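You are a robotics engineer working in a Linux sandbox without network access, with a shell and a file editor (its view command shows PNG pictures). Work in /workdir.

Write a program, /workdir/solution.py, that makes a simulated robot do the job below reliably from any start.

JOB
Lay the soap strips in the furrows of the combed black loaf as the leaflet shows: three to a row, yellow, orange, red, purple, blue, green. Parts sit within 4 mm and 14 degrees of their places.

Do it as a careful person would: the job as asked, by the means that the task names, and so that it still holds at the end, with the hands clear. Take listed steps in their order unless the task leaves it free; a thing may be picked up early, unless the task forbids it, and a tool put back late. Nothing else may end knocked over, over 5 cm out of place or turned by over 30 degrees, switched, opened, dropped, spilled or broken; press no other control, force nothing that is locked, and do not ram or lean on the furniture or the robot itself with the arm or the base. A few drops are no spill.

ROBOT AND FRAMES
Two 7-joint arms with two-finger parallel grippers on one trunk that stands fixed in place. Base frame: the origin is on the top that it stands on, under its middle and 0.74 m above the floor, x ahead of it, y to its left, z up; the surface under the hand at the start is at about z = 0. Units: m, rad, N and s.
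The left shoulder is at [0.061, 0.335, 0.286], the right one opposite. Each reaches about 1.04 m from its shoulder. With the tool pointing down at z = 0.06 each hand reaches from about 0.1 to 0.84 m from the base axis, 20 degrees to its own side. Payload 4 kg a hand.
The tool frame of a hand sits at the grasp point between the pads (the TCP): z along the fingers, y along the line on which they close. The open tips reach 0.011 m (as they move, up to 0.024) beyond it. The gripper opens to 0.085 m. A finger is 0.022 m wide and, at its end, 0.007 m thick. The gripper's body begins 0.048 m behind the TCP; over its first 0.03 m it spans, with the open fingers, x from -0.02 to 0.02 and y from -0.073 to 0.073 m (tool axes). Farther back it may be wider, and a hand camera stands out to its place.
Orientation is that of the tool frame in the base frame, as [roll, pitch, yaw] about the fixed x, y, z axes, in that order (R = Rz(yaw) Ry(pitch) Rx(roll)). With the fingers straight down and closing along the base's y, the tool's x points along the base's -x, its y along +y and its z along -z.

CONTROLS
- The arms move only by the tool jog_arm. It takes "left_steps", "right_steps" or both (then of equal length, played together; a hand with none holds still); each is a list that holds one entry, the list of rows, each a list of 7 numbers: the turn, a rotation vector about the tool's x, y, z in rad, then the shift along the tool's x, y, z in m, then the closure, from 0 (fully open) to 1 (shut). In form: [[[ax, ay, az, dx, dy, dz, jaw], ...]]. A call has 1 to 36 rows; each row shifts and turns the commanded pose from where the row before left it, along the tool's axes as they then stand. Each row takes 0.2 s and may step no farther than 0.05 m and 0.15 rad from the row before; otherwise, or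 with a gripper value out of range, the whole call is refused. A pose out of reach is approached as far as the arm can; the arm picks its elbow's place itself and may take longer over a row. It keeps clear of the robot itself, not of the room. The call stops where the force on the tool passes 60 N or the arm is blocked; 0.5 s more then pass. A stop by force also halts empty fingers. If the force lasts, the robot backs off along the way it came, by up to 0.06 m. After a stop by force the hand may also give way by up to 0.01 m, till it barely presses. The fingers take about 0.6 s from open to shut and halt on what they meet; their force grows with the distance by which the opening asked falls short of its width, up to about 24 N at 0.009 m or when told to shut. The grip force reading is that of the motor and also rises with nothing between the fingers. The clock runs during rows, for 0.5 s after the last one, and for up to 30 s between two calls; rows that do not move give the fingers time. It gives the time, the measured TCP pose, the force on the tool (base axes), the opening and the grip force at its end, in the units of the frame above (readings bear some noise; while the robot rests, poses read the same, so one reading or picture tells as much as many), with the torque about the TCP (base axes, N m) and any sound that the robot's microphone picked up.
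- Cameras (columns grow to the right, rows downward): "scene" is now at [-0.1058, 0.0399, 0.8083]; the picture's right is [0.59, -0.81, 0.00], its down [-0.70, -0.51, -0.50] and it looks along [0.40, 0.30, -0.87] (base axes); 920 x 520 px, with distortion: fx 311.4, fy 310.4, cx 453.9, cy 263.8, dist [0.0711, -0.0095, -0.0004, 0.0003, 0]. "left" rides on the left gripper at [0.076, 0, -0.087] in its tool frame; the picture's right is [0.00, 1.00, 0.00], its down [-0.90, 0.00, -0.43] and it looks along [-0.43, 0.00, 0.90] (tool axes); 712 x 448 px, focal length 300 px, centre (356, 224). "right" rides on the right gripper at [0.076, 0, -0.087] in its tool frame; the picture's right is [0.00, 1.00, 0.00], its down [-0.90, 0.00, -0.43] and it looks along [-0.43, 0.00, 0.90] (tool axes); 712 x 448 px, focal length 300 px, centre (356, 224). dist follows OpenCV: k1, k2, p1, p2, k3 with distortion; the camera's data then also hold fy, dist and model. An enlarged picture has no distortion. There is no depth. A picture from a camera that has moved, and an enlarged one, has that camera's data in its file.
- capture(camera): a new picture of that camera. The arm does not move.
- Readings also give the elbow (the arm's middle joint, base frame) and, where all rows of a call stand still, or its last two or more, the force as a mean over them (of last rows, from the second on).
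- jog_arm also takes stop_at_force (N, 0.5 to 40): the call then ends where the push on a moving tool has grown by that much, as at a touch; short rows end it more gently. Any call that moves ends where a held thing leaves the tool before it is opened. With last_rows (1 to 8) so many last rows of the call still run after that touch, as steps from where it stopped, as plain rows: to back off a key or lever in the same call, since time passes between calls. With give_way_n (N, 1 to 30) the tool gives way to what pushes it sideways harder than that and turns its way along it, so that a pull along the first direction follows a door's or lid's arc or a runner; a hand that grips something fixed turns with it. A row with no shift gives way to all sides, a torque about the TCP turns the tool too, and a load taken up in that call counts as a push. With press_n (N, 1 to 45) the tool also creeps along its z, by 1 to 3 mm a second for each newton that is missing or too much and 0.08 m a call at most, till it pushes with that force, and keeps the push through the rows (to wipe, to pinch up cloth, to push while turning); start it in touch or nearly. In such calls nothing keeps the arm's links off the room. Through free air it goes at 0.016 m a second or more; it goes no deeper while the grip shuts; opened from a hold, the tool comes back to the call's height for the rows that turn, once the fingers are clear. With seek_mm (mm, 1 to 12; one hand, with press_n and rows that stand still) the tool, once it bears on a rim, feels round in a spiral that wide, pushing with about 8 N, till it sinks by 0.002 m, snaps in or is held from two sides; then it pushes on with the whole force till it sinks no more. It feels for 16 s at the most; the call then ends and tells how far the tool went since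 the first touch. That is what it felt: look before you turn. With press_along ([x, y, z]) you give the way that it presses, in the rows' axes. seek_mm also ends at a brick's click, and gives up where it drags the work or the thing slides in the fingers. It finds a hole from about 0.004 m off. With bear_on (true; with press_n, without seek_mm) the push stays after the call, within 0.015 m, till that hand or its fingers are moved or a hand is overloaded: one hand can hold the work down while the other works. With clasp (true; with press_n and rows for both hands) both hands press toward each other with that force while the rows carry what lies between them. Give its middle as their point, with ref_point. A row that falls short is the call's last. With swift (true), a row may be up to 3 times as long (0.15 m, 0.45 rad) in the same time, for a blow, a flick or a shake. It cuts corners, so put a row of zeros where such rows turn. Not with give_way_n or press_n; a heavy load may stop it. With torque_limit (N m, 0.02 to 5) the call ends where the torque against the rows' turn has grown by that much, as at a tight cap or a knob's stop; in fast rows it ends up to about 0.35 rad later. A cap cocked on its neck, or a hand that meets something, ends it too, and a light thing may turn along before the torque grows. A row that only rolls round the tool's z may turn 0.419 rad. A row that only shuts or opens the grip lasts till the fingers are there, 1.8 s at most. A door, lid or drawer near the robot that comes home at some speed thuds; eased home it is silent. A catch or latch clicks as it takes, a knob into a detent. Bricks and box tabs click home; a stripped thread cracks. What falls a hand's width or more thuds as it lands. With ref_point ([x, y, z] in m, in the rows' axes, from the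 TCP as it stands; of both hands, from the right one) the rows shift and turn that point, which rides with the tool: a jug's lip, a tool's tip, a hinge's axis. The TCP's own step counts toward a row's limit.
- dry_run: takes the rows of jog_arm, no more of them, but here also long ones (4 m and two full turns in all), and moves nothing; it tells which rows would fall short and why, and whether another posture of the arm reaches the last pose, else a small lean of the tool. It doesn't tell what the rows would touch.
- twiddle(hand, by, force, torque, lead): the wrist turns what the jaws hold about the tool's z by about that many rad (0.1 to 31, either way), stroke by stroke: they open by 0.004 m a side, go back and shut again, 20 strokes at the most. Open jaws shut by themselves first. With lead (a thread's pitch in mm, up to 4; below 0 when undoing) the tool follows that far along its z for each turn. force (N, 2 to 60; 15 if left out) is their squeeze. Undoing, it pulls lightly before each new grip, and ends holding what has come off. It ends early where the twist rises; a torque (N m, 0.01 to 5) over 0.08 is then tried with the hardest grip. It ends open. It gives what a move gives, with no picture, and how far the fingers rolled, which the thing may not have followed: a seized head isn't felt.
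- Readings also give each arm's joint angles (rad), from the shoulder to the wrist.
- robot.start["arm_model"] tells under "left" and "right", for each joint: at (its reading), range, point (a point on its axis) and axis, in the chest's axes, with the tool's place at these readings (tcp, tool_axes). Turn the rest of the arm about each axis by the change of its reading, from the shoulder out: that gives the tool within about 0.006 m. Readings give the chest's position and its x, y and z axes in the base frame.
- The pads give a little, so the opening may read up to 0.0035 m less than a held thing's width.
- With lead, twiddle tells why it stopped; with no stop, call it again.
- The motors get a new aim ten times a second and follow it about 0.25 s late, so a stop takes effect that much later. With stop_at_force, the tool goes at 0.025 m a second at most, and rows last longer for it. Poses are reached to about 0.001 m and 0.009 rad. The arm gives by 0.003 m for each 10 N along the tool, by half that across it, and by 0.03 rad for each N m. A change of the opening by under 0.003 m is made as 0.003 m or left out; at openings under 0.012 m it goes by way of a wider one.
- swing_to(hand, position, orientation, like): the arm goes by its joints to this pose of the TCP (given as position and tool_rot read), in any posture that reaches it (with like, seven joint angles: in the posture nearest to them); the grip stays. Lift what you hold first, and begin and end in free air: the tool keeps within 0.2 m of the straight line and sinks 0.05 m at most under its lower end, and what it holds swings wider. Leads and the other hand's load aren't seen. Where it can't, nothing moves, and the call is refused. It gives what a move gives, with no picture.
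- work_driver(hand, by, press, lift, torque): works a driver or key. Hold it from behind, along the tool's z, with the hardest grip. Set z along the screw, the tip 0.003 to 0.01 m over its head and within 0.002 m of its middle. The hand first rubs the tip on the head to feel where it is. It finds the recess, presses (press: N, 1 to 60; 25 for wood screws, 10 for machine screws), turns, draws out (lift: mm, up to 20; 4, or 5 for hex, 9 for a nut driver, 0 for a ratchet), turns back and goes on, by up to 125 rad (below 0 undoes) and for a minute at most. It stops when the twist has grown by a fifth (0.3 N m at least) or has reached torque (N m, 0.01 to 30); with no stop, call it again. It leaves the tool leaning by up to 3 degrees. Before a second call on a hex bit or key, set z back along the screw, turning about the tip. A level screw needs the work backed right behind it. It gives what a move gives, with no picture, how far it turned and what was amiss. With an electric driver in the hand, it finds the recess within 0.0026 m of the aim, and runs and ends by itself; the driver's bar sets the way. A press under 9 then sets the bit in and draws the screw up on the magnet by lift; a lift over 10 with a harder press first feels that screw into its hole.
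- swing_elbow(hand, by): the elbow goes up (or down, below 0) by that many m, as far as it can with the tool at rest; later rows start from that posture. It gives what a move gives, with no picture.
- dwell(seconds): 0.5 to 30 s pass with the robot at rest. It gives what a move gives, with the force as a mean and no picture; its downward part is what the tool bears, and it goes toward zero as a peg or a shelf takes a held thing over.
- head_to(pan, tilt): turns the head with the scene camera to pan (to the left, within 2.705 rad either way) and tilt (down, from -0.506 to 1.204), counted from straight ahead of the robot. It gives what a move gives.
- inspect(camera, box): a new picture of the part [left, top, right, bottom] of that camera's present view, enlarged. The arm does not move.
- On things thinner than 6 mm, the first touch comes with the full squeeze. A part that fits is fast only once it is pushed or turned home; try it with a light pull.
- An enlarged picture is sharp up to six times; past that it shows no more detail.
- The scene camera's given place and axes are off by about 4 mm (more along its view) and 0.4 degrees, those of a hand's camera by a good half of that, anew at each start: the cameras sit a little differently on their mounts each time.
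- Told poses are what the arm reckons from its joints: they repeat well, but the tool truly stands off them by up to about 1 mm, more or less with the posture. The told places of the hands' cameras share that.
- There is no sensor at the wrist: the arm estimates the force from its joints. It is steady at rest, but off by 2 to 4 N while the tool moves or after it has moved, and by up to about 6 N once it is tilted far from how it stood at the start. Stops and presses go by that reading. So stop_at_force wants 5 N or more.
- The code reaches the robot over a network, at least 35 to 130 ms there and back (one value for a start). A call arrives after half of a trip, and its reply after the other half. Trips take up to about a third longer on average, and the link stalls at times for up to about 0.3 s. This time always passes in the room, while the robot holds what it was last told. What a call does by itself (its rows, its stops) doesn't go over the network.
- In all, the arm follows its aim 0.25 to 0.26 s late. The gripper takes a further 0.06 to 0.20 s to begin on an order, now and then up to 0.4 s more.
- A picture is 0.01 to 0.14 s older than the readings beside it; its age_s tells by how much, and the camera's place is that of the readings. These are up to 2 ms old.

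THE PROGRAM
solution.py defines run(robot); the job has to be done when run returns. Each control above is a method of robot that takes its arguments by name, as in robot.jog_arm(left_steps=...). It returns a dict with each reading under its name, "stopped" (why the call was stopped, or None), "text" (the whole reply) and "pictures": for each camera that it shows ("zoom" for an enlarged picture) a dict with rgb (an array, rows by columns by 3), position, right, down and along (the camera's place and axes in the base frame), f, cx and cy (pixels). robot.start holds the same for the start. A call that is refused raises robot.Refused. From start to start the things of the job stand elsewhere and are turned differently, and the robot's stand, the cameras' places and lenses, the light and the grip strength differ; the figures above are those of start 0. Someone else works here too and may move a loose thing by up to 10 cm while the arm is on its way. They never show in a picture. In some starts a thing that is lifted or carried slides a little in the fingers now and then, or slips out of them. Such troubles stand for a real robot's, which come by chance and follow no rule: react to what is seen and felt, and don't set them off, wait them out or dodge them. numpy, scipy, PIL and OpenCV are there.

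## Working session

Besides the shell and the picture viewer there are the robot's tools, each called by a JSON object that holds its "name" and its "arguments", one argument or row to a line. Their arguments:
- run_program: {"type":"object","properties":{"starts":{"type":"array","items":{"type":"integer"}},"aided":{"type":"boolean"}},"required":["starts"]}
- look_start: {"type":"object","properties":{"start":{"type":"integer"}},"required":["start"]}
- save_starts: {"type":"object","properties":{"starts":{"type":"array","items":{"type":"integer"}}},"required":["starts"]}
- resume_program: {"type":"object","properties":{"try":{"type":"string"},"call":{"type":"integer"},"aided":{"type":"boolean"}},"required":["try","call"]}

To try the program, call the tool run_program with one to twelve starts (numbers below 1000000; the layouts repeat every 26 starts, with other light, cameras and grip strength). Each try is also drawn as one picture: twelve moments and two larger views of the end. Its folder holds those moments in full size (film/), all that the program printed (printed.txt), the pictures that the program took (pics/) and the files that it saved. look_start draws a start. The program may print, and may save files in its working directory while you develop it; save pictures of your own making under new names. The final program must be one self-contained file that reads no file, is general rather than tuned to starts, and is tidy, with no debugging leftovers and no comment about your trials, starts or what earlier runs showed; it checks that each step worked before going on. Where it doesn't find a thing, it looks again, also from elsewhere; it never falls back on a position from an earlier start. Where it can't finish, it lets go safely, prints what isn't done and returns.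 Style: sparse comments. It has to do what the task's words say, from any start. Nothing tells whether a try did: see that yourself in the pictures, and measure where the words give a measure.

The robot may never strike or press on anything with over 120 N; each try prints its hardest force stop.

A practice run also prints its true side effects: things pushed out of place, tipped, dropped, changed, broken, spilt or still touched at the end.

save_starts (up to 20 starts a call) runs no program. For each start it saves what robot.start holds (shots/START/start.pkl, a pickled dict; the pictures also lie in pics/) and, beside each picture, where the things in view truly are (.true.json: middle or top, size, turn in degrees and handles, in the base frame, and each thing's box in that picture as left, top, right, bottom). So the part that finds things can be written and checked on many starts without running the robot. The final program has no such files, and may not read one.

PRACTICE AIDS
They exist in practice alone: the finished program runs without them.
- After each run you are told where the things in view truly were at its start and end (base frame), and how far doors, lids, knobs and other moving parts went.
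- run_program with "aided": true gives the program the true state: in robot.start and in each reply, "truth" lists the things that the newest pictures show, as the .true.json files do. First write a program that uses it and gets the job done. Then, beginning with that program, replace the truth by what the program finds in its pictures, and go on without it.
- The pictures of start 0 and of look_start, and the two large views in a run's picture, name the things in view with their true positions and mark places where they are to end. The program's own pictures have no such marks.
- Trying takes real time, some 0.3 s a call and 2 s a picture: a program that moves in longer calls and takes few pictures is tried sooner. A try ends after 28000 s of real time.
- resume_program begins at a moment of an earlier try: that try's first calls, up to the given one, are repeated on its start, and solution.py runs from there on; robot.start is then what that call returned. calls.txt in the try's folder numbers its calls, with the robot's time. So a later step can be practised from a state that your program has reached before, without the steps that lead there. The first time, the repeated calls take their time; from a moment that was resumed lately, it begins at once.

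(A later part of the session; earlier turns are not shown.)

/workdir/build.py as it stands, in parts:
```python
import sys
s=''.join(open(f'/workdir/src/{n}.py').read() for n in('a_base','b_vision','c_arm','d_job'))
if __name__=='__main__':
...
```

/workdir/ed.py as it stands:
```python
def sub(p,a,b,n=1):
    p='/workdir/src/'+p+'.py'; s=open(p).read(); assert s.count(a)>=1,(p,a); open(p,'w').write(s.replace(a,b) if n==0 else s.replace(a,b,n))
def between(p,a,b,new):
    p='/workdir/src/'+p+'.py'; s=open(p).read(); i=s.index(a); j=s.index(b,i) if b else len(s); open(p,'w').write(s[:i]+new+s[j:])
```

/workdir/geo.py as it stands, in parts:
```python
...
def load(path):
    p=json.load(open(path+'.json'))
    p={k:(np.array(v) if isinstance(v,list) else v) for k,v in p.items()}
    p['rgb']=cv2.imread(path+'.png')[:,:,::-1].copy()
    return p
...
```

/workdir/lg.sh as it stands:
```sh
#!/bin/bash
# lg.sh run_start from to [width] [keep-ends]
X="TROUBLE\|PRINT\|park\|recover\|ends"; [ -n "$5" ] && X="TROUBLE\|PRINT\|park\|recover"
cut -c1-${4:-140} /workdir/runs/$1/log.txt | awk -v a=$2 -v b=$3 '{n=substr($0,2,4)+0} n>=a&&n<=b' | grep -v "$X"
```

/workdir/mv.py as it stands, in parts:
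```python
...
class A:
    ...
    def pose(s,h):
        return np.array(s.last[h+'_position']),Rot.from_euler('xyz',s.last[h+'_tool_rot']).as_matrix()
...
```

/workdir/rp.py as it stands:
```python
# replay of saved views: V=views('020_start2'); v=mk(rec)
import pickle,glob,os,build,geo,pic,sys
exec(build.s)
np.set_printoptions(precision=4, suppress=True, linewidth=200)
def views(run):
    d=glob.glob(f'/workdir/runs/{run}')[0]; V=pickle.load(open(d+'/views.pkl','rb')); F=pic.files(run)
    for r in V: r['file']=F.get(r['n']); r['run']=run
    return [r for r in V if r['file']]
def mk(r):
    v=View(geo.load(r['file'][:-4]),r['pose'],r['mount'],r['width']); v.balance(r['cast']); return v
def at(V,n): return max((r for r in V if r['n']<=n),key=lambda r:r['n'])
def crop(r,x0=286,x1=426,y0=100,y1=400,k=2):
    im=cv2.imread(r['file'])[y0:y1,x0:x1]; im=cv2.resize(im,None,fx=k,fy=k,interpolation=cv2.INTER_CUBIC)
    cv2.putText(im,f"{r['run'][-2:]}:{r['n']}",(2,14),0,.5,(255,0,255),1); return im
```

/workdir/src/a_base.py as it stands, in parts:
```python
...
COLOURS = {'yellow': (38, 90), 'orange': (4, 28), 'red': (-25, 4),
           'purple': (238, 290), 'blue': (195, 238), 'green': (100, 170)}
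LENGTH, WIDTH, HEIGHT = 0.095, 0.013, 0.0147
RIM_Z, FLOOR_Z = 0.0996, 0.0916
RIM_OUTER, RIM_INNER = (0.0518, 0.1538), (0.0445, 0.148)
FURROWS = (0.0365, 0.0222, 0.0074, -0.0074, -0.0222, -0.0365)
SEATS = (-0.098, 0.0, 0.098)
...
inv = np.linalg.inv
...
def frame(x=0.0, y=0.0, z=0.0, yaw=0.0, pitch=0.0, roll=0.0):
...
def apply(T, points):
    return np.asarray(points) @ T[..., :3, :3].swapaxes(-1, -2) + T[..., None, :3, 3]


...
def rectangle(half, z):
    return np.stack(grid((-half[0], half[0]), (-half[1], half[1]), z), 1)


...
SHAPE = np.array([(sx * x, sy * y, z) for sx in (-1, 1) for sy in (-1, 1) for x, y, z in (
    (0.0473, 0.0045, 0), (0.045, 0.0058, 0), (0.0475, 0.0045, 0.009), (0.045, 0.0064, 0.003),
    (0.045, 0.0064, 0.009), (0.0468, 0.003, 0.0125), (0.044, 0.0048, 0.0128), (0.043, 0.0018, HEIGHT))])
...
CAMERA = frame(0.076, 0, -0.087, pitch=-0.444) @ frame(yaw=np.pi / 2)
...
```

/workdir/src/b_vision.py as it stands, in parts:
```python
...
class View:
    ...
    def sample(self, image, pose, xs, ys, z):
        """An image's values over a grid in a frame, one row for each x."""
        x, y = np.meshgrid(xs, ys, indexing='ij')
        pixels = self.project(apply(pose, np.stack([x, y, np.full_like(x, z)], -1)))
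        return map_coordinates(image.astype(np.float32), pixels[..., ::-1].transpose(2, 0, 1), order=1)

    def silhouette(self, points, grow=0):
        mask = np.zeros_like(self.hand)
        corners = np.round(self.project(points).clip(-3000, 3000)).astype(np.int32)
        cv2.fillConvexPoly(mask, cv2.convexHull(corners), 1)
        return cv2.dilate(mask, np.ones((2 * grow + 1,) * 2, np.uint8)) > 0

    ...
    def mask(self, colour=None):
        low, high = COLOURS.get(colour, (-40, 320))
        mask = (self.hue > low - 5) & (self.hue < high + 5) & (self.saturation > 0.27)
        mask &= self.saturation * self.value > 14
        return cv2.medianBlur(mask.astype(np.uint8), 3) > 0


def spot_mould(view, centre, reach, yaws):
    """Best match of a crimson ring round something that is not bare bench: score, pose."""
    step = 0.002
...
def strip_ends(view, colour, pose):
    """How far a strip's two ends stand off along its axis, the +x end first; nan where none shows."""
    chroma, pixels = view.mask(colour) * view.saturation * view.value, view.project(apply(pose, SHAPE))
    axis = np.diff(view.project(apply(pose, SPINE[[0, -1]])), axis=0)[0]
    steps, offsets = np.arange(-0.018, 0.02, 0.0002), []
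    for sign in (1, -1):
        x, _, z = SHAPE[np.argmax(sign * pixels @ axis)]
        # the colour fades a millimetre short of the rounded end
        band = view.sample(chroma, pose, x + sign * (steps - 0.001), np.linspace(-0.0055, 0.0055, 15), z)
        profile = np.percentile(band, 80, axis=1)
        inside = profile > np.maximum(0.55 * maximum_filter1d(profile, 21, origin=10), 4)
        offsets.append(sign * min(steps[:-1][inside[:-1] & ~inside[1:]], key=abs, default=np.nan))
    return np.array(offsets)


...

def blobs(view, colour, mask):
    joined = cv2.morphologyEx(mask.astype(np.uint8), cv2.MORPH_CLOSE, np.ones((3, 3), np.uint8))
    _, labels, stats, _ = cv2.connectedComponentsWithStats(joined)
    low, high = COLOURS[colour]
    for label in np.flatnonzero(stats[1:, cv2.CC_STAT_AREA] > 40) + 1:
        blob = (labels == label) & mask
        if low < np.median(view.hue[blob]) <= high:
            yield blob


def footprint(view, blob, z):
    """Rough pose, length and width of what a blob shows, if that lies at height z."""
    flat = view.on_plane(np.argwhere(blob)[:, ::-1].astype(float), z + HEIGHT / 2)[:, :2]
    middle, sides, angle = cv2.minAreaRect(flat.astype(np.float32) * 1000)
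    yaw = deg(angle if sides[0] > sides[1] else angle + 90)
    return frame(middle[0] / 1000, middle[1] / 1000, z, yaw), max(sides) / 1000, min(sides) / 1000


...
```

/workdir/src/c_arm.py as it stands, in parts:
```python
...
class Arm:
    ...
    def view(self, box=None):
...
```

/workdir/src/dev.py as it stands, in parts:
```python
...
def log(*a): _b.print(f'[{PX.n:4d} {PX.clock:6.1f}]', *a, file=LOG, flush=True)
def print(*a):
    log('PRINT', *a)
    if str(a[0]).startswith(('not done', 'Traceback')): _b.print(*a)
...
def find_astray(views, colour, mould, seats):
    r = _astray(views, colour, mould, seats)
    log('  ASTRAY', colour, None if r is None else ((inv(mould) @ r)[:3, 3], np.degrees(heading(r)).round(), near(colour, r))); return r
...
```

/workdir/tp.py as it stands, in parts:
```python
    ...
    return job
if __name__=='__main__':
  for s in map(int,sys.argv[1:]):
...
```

View /workdir/v/a.png

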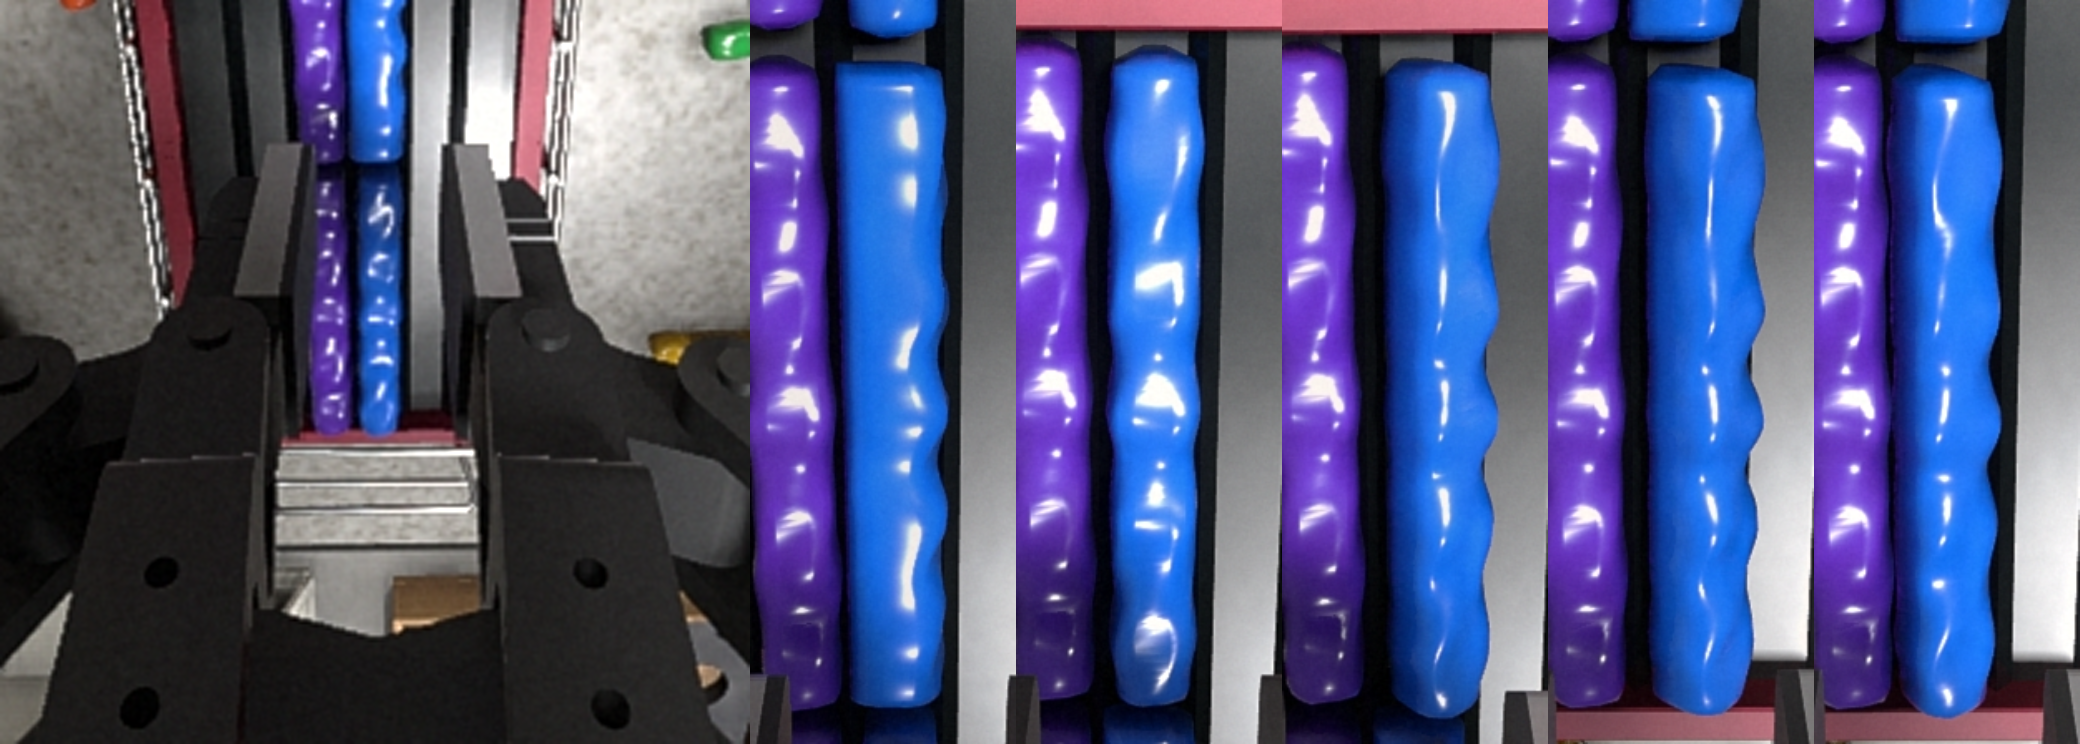

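```bash
cd /workdir && cat > t.py <<'E'
from rp import *
R=pickle.load(open('roll.pkl','rb')); print(len(R),R[0].keys() if isinstance(R[0],dict) else type(R[0]))
from collections import Counter
print(Counter((r['kind'],r['state']) for r in R).most_common(30))
Z=[]
for d in sorted(glob.glob('runs/027_start*')): Z+=[r for r in views(d[5:]) if r.get('kind')=='seat']
pickle.dump(Z,open('loafz.pkl','wb')); print(len(Z),Counter(r['colour'] for r in Z))
E
python t.py; cat > t4.py <<'E'
from rp import *
from scipy.ndimage import label, binary_fill_holes
Z=pickle.load(open('loafz.pkl','rb')); R=[r for r in pickle.load(open('roll.pkl','rb')) if r['kind']=='hover' and r['state'] is not None]
def posture(view, colour, pose):
    xs, ys = np.arange(-0.04, 0.04, 0.00025), np.arange(-0.013, 0.013, 0.0001)
    hue, chroma = (view.sample(image, pose, xs, ys, HEIGHT / 2) for image in (view.hue, view.mask(colour) * view.saturation * view.value))
    core = (chroma > 0) & (abs(ys) < 0.004)
    inside = (chroma > 0.3 * np.median(chroma[core])) & (abs(hue - np.median(hue[core])) < 12)
    parts = label(cv2.morphologyEx(inside.astype(np.uint8), cv2.MORPH_OPEN, np.ones((5, 5))))[0]
    inside = np.isin(parts, parts[:, abs(ys) < 0.003]) & (parts > 0)
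    edges = np.array([median_filter(way[side.argmax(1)], 9) for way, side in ((ys, inside), (ys[::-1], inside[:, ::-1]))])
    waves = np.array([np.abs(e - np.polyval(np.polyfit(xs, e, 1), xs)).mean() for e in edges]) + 1e-6
    aside=edges.mean()
    face = np.log(30 + view.sample(view.rgb.sum(2), pose, xs, aside+np.arange(-0.004, 0.004, 0.00025), 0.013))
    dapple = np.percentile(np.abs(gaussian_filter(face, (3, 8)) - gaussian_filter(face, 8)), 75)
    return (np.diff(edges,axis=0).mean()*1000, waves.max() / waves.min(), dapple*100, aside*1000, np.sign(waves[1] - waves[0])),inside
if __name__=='__main__':
    out=[]
    for r in Z+R:
        P=r['seat'] if 'seat' in r else r['strip']
        if abs(r.get('lat',0))>.006: continue
        f,_=posture(mk(r),r['colour'],P); s=np.sign(P[:3,1]@r['M'][:3,0]) if 'M' in r else 1
        out.append(('seat' in r,r['state'],*f[:3],f[3]*s,f[4]*s,r.get('lat',0)*1000,list(COLOURS).index(r['colour']),int(r['run'].split('start')[1]),r['n']))
    O=np.array(out); np.save('o.npy',O)
    for loaf in (1,0):
        for a,b in ((0,10),(10,50),(50,62),(62,120),(120,160),(160,181)):
            S=O[(O[:,0]==loaf)&(O[:,1]>=a)&(O[:,1]<b)]
            if len(S): print(loaf,a,b,len(S),*[n+str(np.percentile(c,(0,5,50,95,100)).round(1)) for n,c in zip(('w','lop','dap','aside-lat'),(S[:,2],S[:,3],S[:,4],S[:,5]-S[:,7]))])
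E
python t4.py
```

```text
326 dict_keys(['n', 'side', 'pose', 'mount', 'width', 'cast', 'mould', 'bench', 'laid', 'held', 'truth', 'box', 'strips', 'kind', 'strip', 'colour', 'state', 'file', 'run'])
[(('hover', 0), 52), (('plain', 0), 45), (('grip', 0), 45), (('hover', 90), 43), (('plain', 90), 40), (('grip', 90), 40), (('plain', 180), 17), (('grip', 180), 17), (('hover', 180), 15), (('hover', 179), 2), (('hover', 132), 2), (('plain', 89), 1), (('grip', 89), 1), (('plain', 132), 1), (('grip', 132), 1), (('plain', 131), 1), (('grip', 131), 1), (('plain', 1), 1), (('grip', 1), 1)]
220 Counter({'orange': 84, 'purple': 59, 'blue': 57, 'red': 20})
1 0 10 95 w[11.1 11.1 11.9 17.2 18.1] lop[  1.    1.    1.1 198.3 247.1] dap[3.  3.1 4.9 6.2 6.3] aside-lat[-4.6 -3.8  0.   1.   1. ]
1 10 50 17 w[11.3 12.2 14.  14.7 14.8] lop[1.3 1.4 3.5 4.8 5.7] dap[1.5 1.5 1.8 2.6 3.5] aside-lat[-1.  -1.  -0.2  0.7  1. ]
1 50 62 21 w[13.2 13.6 15.  15.2 15.2] lop[1.4 1.4 4.  5.  5. ] dap[1.6 1.6 2.1 2.2 2.2] aside-lat[-0.2 -0.1  0.4  1.4  1.9]
1 62 120 82 w[12.8 12.9 13.9 19.  19.1] lop[ 1.5  2.5  7.3 60.3 74.9] dap[1.6 1.8 3.2 7.5 8.2] aside-lat[-4.  -3.8  0.4  1.3  2.1]
0 0 10 52 w[10.8 11.4 11.8 12.2 12.4] lop[1.  1.  1.1 1.2 6. ] dap[ 1.6  2.1  5.4  9.3 11.1] aside-lat[-0.4 -0.2  0.   0.3  0.5]
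0 62 120 43 w[12.7 13.2 13.5 14.  14.4] lop[ 1.2  5.3 10.9 18.9 22.3] dap[1.5 1.6 4.1 7.8 8.3] aside-lat[-0.5 -0.3  0.1  0.4  0.7]
0 120 160 2 w[15. 15. 15. 15. 15.] lop[3.4 3.4 3.4 3.4 3.4] dap[0.8 0.8 0.8 0.9 0.9] aside-lat[-0.3 -0.3 -0.3 -0.3 -0.3]
0 160 181 17 w[11.2 11.2 11.6 11.8 11.8] lop[1.  1.  1.1 1.4 1.6] dap[0.4 0.4 0.5 0.9 0.9] aside-lat[-0.2 -0.2  0.1  0.3  0.3]
```

```bash
cd /workdir && cat > t.py <<'E'
from t4 import *
O=np.load('o.npy')
bad=O[((O[:,1]<10)&((O[:,2]>12.6)|(O[:,3]>1.8)))|((O[:,1]>20)&(O[:,1]<120)&((O[:,3]<2)|(O[:,2]>16)))]
from collections import Counter
print(Counter((int(b[0]),int(b[1]>10),int(b[8]),int(b[9])) for b in bad))
ims=[];seen=set()
for b in bad:
    k=(int(b[0]),int(b[1]>10),int(b[8]),int(b[9]))
    if k in seen: continue
    seen.add(k)
    r=next(r for r in Z+R if r['n']==b[10] and r['run'].endswith('start%d'%b[9]) and ('seat' in r)==b[0]); P=r['seat'] if 'seat' in r else r['strip']
    v=mk(r); f,ins=posture(v,r['colour'],P)
    xs, ys = np.arange(-0.04, 0.04, 0.00025), np.arange(-0.013, 0.013, 0.0001)
    im=np.stack([v.sample(v.rgb[...,c],P,xs,ys,HEIGHT/2) for c in(2,1,0)],-1).astype(np.uint8)
    h=v.sample(v.hue,P,xs,ys,HEIGHT/2); print(k,b[1:5].round(1),np.median(h,0)[::13].round())
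    ims.append(np.vstack([im,np.repeat(ins[...,None],3,2).astype(np.uint8)*255])[:,::2])
cv2.imwrite('v/a.png',np.hstack(ims))
E
python t.py
```

```text
Counter({(1, 1, 2, 0): 8, (1, 0, 2, 0): 7, (1, 1, 3, 4): 4, (1, 1, 1, 3): 3, (1, 0, 1, 3): 2, (1, 1, 4, 9): 2, (1, 1, 3, 7): 1, (0, 1, 2, 1): 1, (0, 0, 3, 8): 1})
(1, 1, 2, 0) [98.  19.1 42.1  8. ] [ 17.  17.  18.  17.  10.   8.  -4.  -6.  -7.  -7.  -6.  -6.  -7.  -7.  -7.  -7.  -5. -16. -15. -15.]
(1, 0, 2, 0) [ 0.  17.2  1.9  6. ] [ 16.  16.  18.  18.  11.   4.   0.   2.  -5.  -7.  -7.  -7.  -7.  -7.  -7.  -7.  -7. -18. -17. -17.]
(1, 1, 1, 3) [103.   14.6   1.5   2.9] [217. 218. 219. 184.   6.  14.  21.  23.  22.  21.  19.  20.  21.  22.  22.  22.  32.  29.  45.  56.]
(1, 0, 1, 3) [ 0.  12.5  1.8  4. ] [217. 219. 219.  45.  78.   9.  18.  23.  23.  22.  22.  22.  23.  23.  22.  30.  29.  43.  53.  67.]
(1, 1, 3, 4) [54.  13.2  1.4  1.6] [220. 220. 220. 214. 236. 260. 261. 260. 259. 257. 260. 261. 262. 264. 270. 275. -17. -18. -11.  -8.]
(1, 1, 3, 7) [26.  11.3  1.3  3.5] [ -7.  -8. -11. -15.  -9. 290. 280. 264. 260. 257. 258. 260. 260. 260. 260. 258. 200. 195. 221. 220.]
(1, 1, 4, 9) [28.  12.5  1.8  1.6] [220. 219. 220. 209. 211. 222. 217. 216. 216. 217. 217. 218. 217. 218. 224. 231. 249. 248. 258. 258.]
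(0, 1, 2, 1) [90.  12.7  1.2  6.9] [214. 207. 193. 156.  36.  -0.  -5.  -6.  -7.  -6.  -6.  -6.  -7.  -6.  -6.  -5.  10. 229. 229. 231.]
(0, 0, 3, 8) [ 0.  10.8  6.   7.2] [172. 182. 191.  91.  52. 250. 256. 257. 257. 257. 257. 256. 256. 257. 257. 237. 220. 217. 219. 221.]
```

View /workdir/v/a.png

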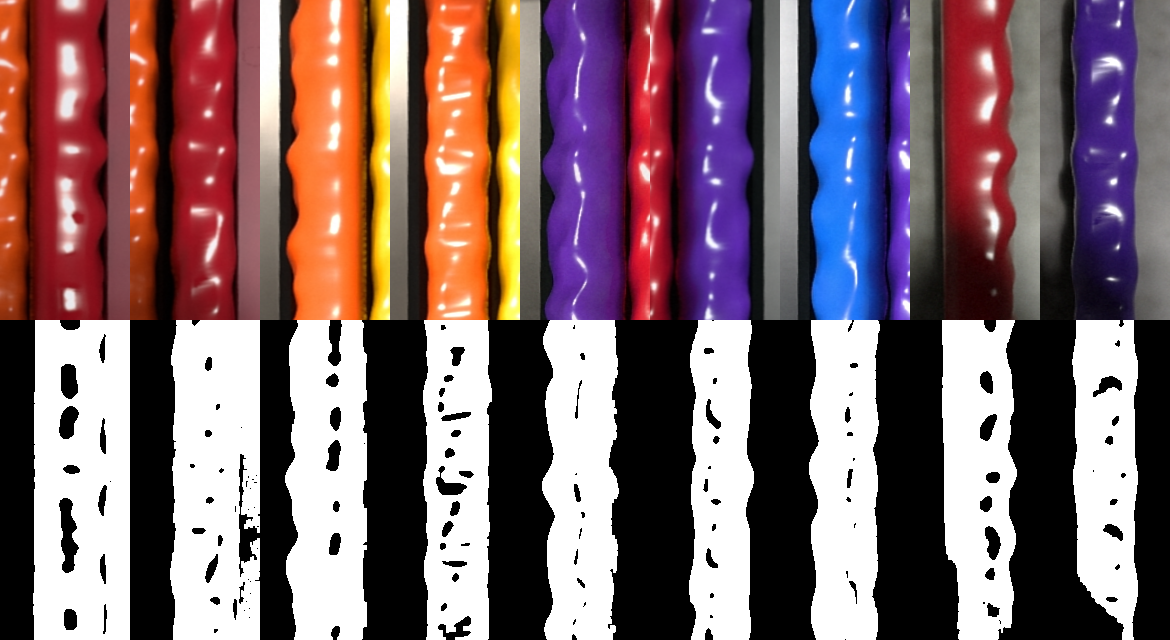

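```bash
cd /workdir && cat > t4.py <<'E'
from rp import *
from scipy.ndimage import gaussian_filter1d
Z=pickle.load(open('loafz.pkl','rb')); R=[r for r in pickle.load(open('roll.pkl','rb')) if r['kind']=='hover' and r['state'] is not None]
xs, ys = np.arange(-0.04, 0.04, 0.00025), np.arange(-0.013, 0.013, 0.0001)
def prep(r):
    view=mk(r); pose=r['seat'] if 'seat' in r else r['strip']
    return [view.sample(image, pose, xs, ys, HEIGHT / 2) for image in (view.hue, view.mask(r['colour']) * view.saturation * view.value)]
def feat(hue,chroma,k,dh,sm):
    core = (chroma > 0) & (abs(ys) < 0.004)
    level=median_filter(np.percentile(chroma[:, abs(ys) < 0.005],75,axis=1),21)[:,None]
    inside = (chroma > k * level) & (abs(hue - np.median(hue[core])) < dh)
    inside = cv2.morphologyEx(inside.astype(np.uint8), cv2.MORPH_OPEN, np.ones((5, 5)))>0
    edges = np.array([gaussian_filter1d(median_filter(way[side.argmax(1)], 9),sm) for way, side in ((ys, inside), (ys[::-1], inside[:, ::-1]))])
    res=np.array([e - np.polyval(np.polyfit(xs, e, 1), xs) for e in edges]); waves=np.abs(res).mean(1)+1e-6
    return np.diff(edges,axis=0).mean()*1000, waves.max() / waves.min(), np.abs(res.sum(0)).mean()/np.abs(res[0]-res[1]).mean(), np.abs(res.sum(0)).mean()*500
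if __name__=='__main__':
    D=[r for r in Z+R if abs(r.get('lat',0))<.006 and not('seat' in r and r['colour']=='red' and r['slot'][0]==5) and r['state']<120]
    P=[prep(r) for r in D]; st=np.array([r['state'] for r in D])
    for k,dh,sm in itertools.product((.25,.4,.55),(8,12,20),(3,)):
        F=np.array([feat(*p,k,dh,sm) for p in P]); s=''
        for j,n in enumerate(('w','lop','cen','cenabs')):
            s+=f' | {n} up {np.percentile(F[st<10,j],(95,100)).round(2)} bad {np.percentile(F[st>30,j],(0,5)).round(2)} mild {F[(st>10)&(st<=30),j].round(1)}'
        print(k,dh,sm,s)
E
python t4.py
```

```text
0.25 8 3  | w up [12.09 12.43] bad [11.64 12.59] mild [11.  11.8 11.8] | lop up [1.42 1.76] bad [1.03 1.34] mild [1.4 1.7 1.9] | cen up [0.84 1.12] bad [0.41 0.64] mild [1.2 0.7 0.7] | cenabs up [0.16 0.16] bad [0.15 0.16] mild [0.2 0.2 0.2]
0.25 12 3  | w up [12.48 12.64] bad [12.86 13.21] mild [11.3 12.6 12.5] | lop up [1.46 2.09] bad [1.4  2.58] mild [1.3 1.8 1.9] | cen up [0.7  0.76] bad [0.6  0.73] mild [1.3 0.7 0.7] | cenabs up [0.13 0.13] bad [0.15 0.17] mild [0.2 0.2 0.2]
0.25 20 3  | w up [12.59 12.76] bad [13.21 13.34] mild [12.  13.5 13.4] | lop up [1.41 2.11] bad [1.55 3.13] mild [1.  2.  2.4] | cen up [0.51 0.78] bad [0.69 0.78] mild [1.3 0.7 0.8] | cenabs up [0.1  0.13] bad [0.15 0.17] mild [0.2 0.2 0.2]
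0.4 8 3  | w up [11.96 12.12] bad [11.6  12.43] mild [10.9 11.7 11.7] | lop up [1.44 1.96] bad [1.03 1.36] mild [1.4 1.7 1.9] | cen up [0.85 0.95] bad [0.41 0.65] mild [1.3 0.7 0.7] | cenabs up [0.16 0.23] bad [0.16 0.17] mild [0.2 0.2 0.2]
0.4 12 3  | w up [12.14 12.37] bad [12.7 13. ] mild [11.1 12.4 12.3] | lop up [1.51 2.09] bad [1.32 3.11] mild [1.3 2.1 2.1] | cen up [0.7  0.94] bad [0.6  0.75] mild [1.3 0.8 0.8] | cenabs up [0.13 0.22] bad [0.15 0.17] mild [0.2 0.2 0.2]
0.4 20 3  | w up [12.26 12.39] bad [12.94 13.07] mild [11.8 12.9 12.8] | lop up [1.44 2.1 ] bad [2.17 3.25] mild [1.1 3.  2.1] | cen up [0.52 0.94] bad [0.64 0.78] mild [1.4 0.9 0.9] | cenabs up [0.1  0.22] bad [0.16 0.17] mild [0.2 0.2 0.2]
0.55 8 3  | w up [11.7  11.94] bad [11.49 12.26] mild [10.7 11.5 11.4] | lop up [1.51 3.31] bad [1.05 1.39] mild [1.3 1.8 1.4] | cen up [0.86 1.1 ] bad [0.39 0.64] mild [1.3 0.8 0.9] | cenabs up [0.16 0.4 ] bad [0.16 0.17] mild [0.3 0.2 0.2]
0.55 12 3  | w up [11.86 12.13] bad [12.51 12.57] mild [11.  11.8 11.7] | lop up [1.59 3.31] bad [1.11 2.93] mild [1.2 2.5 1.6] | cen up [0.72 1.1 ] bad [0.64 0.74] mild [1.3 0.9 1. ] | cenabs up [0.14 0.4 ] bad [0.16 0.17] mild [0.2 0.2 0.3]
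0.55 20 3  | w up [11.93 12.13] bad [12.52 12.65] mild [11.5 11.8 11.7] | lop up [1.59 3.31] bad [1.59 3.19] mild [1.1 2.5 1.6] | cen up [0.61 1.1 ] bad [0.65 0.81] mild [1.5 0.9 1. ] | cenabs up [0.13 0.4 ] bad [0.16 0.17] mild [0.2 0.2 0.3]
```

```bash
cd /workdir && cat > t.py <<'E'
from ed import *
between('b_vision','def posture(','def blobs(','''def posture(view, colour, pose):
    """Which way up a strip lies, from an enlarged picture taken from above.

    Its top is lumpy and its underside flat. So when it leans or lies on its side it looks wider,
    with one wavy and one straight edge, and upside down its upper face is not dappled.
    """
    xs, ys = np.arange(-0.04, 0.04, 0.00025), np.arange(-0.013, 0.013, 0.0001)
    chroma = view.sample(view.chroma(colour), pose, xs, ys, HEIGHT / 2)
    inside = chroma > 0.35 * median_filter(np.percentile(chroma[:, abs(ys) < 0.005], 75, axis=1), 21)[:, None]
    inside = cv2.morphologyEx(inside.astype(np.uint8), cv2.MORPH_OPEN, np.ones((5, 5)))
    edges = np.array([gaussian_filter(median_filter(ys[::s][inside[:, ::s].argmax(1)], 9), 3) for s in (1, -1)])
    waves = np.array([np.abs(e - np.polyval(np.polyfit(xs, e, 1), xs)).mean() for e in edges]) + 1e-6
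    face = np.log(30 + view.sample(view.rgb.sum(2), pose, xs, np.arange(-0.004, 0.004, 0.00025), 0.013))
    dapple = np.percentile(np.abs(gaussian_filter(face, (3, 8)) - gaussian_filter(face, 8)), 75)
    lopsided, width = waves.max() / waves.min(), np.median(edges[1] - edges[0])
    return SimpleNamespace(upright=lopsided < 2.2 and dapple > 0.015, on_side=lopsided > 2.8, aside=edges.mean(),
                           rolled=lopsided > 2.8 or lopsided > 1.6 and width > 0.0127 or dapple < 0.012,
                           top=np.sign(waves[1] - waves[0] + 1e-9) * pose[:3, 1], raw=(width, lopsided, dapple))


''')
sub('b_vision','''        return cv2.medianBlur(mask.astype(np.uint8), 3) > 0
''','''        return cv2.medianBlur(mask.astype(np.uint8), 3) > 0

    def chroma(self, colour):
        return self.mask(colour) * self.saturation * self.value
''')
sub('b_vision',"chroma, pixels = view.mask(colour) * view.saturation * view.value, view","chroma, pixels = view.chroma(colour), view")
E
python t.py; ./lg.sh 026_start8 383 440 150 | head -30; cat > t.py <<'E'
from rp import *
V=views('026_start8')
for a,b in ((389,396),(425,436)):
    W=[r for r in V if a<=r['n']<=b and r['box'] is None]
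    print([(r['n'],r['side'],(inv(r['mould'])@r['pose']@CAMERA)[:3,3].round(3)) for r in W])
W=[at(V,392),at(V,395)]
cv2.imwrite('v/a.png',np.hstack([cv2.imread(r['file']) for r in W]))
E
python t.py
```

```text
[ 386  559.6]    STOP stopped in row 7 (right hand): the held thing left the tool; the commanded pose is now the measured one
[ 389  562.6] tidy_loaf
[ 395  568.3]   ASTRAY red None
[ 395  568.3] survey
[ 414  596.7] forget orange(-0.093,-0.287,85)
[ 429  627.5]   known 9 seen 0.86 False green(0.222,0.261,-178) blue(0.222,0.210,12) blue(0.391,-0.236,1) purple(0.176,0.388,13) green(0.409,-0.166,11
[ 429  627.5] survey
[ 429  627.5]   known 9 seen 0.86 False green(0.222,0.261,-178) blue(0.222,0.210,12) blue(0.391,-0.236,1) purple(0.176,0.388,13) green(0.409,-0.166,11
[ 429  627.5] tidy_loaf
[ 435  633.2]   ASTRAY red (array([0.0074, 0.1   , 0.0933]), np.float64(91.0), 'true [ 0.9 -1.1] z 0.099 yaw -90.0 tilt 64')
[ 439  637.1]   POSTURE False False true [ 0.9 -1.1] z 0.099 yaw -90.0 tilt 64
[ 439  637.1] BUG dy_loaf()
[(389, 'right', array([0.007, 0.177, 0.299])), (392, 'right', array([ 0.039, -0.   ,  0.32 ])), (395, 'right', array([-0.062, -0.05 ,  0.32 ]))]
[(425, 'left', array([-0.449,  0.433,  0.281])), (429, 'left', array([-0.352, -0.169,  0.379])), (432, 'left', array([-0.111,  0.001,  0.322])), (435, 'left', array([0.089, 0.048, 0.379]))]
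```

View /workdir/v/a.png

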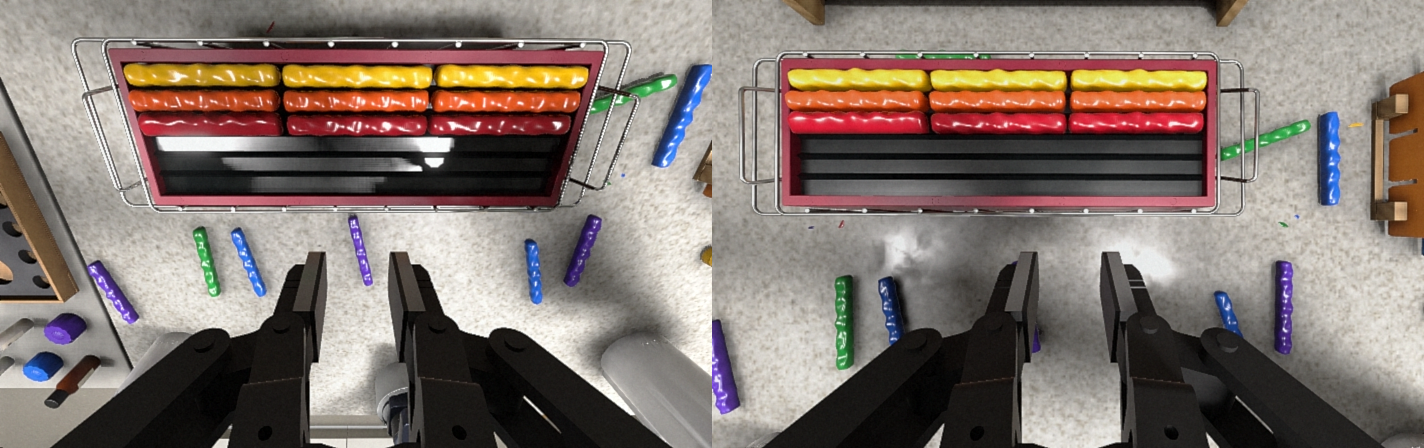

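```bash
cd /workdir && cat > t.py <<'E'
from rp import *
V=views('026_start8')
W=[at(V,392),at(V,395)]; vs=[mk(r) for r in W]; M=W[0]['mould']
seats=[M@frame(FURROWS[2],SEATS[j],FLOOR_Z,np.pi/2) for j in (0,1)]
_f=fit_strip
def fit_strip(o,s):
    r=_f(o,s); print('fit',(inv(M)@r.pose)[:3,3],r.error); cv2.imwrite('v/a.png',np.hstack([np.dstack([x.mask*255,x.hidden*100,x.view.mask('red')*120]).astype(np.uint8)[:260] for x in o])); return r
print(find_astray(vs,'red',M,seats))
E
python t.py
```

```text
None
```

View /workdir/v/a.png

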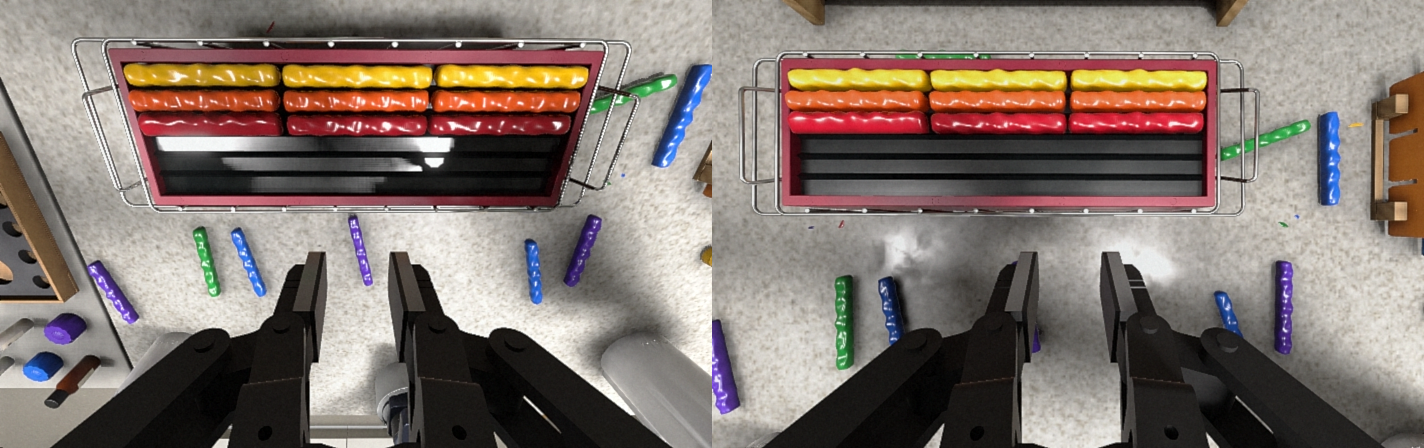

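```bash
cd /workdir && cat > t.py <<'E'
from rp import *
V=views('026_start8')
W=[at(V,392),at(V,395)]; vs=[mk(r) for r in W]; mould=M=W[0]['mould']
seats=[M@frame(FURROWS[2],SEATS[j],FLOOR_Z,np.pi/2) for j in (0,1)]; colour='red'
for view in vs:
        hidden = view.hand > 0
        for seat in seats:
            hidden |= view.silhouette(apply(seat, SHAPE), 2)
        hidden |= ~view.silhouette(apply(mould, rectangle(np.subtract(RIM_INNER, 0.003), (RIM_Z, RIM_Z))))
        mask = view.mask(colour) & ~hidden & view.silhouette(apply(mould, rectangle((0.09, 0.19), (0.09, 0.12))))
        mask = cv2.morphologyEx(mask.astype(np.uint8), cv2.MORPH_OPEN, np.ones((4, 4))) > 0
        print(mask.sum(),np.percentile(view.hue[mask],(5,50,95)),[(b.sum(),footprint(view,b,RIM_Z)[1:]) for b in blobs(view,colour,mask)], W[0]['cast'])
E
python t.py
```

```text
3553 [-12.7161  -6.1248   2.2388] [(np.int64(3393), (0.09275426483154296, 0.025069997787475585)), (np.int64(63), (0.009900044441223145, 0.0029828448295593263)), (np.int64(77), (0.012061470031738282, 0.003195859909057617))] [1.0324 1.0053 0.9618]
3602 [-12.5187  -7.7807   0.    ] [(np.int64(3602), (0.09193859100341797, 0.05486073684692383))] [1.0324 1.0053 0.9618]
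```

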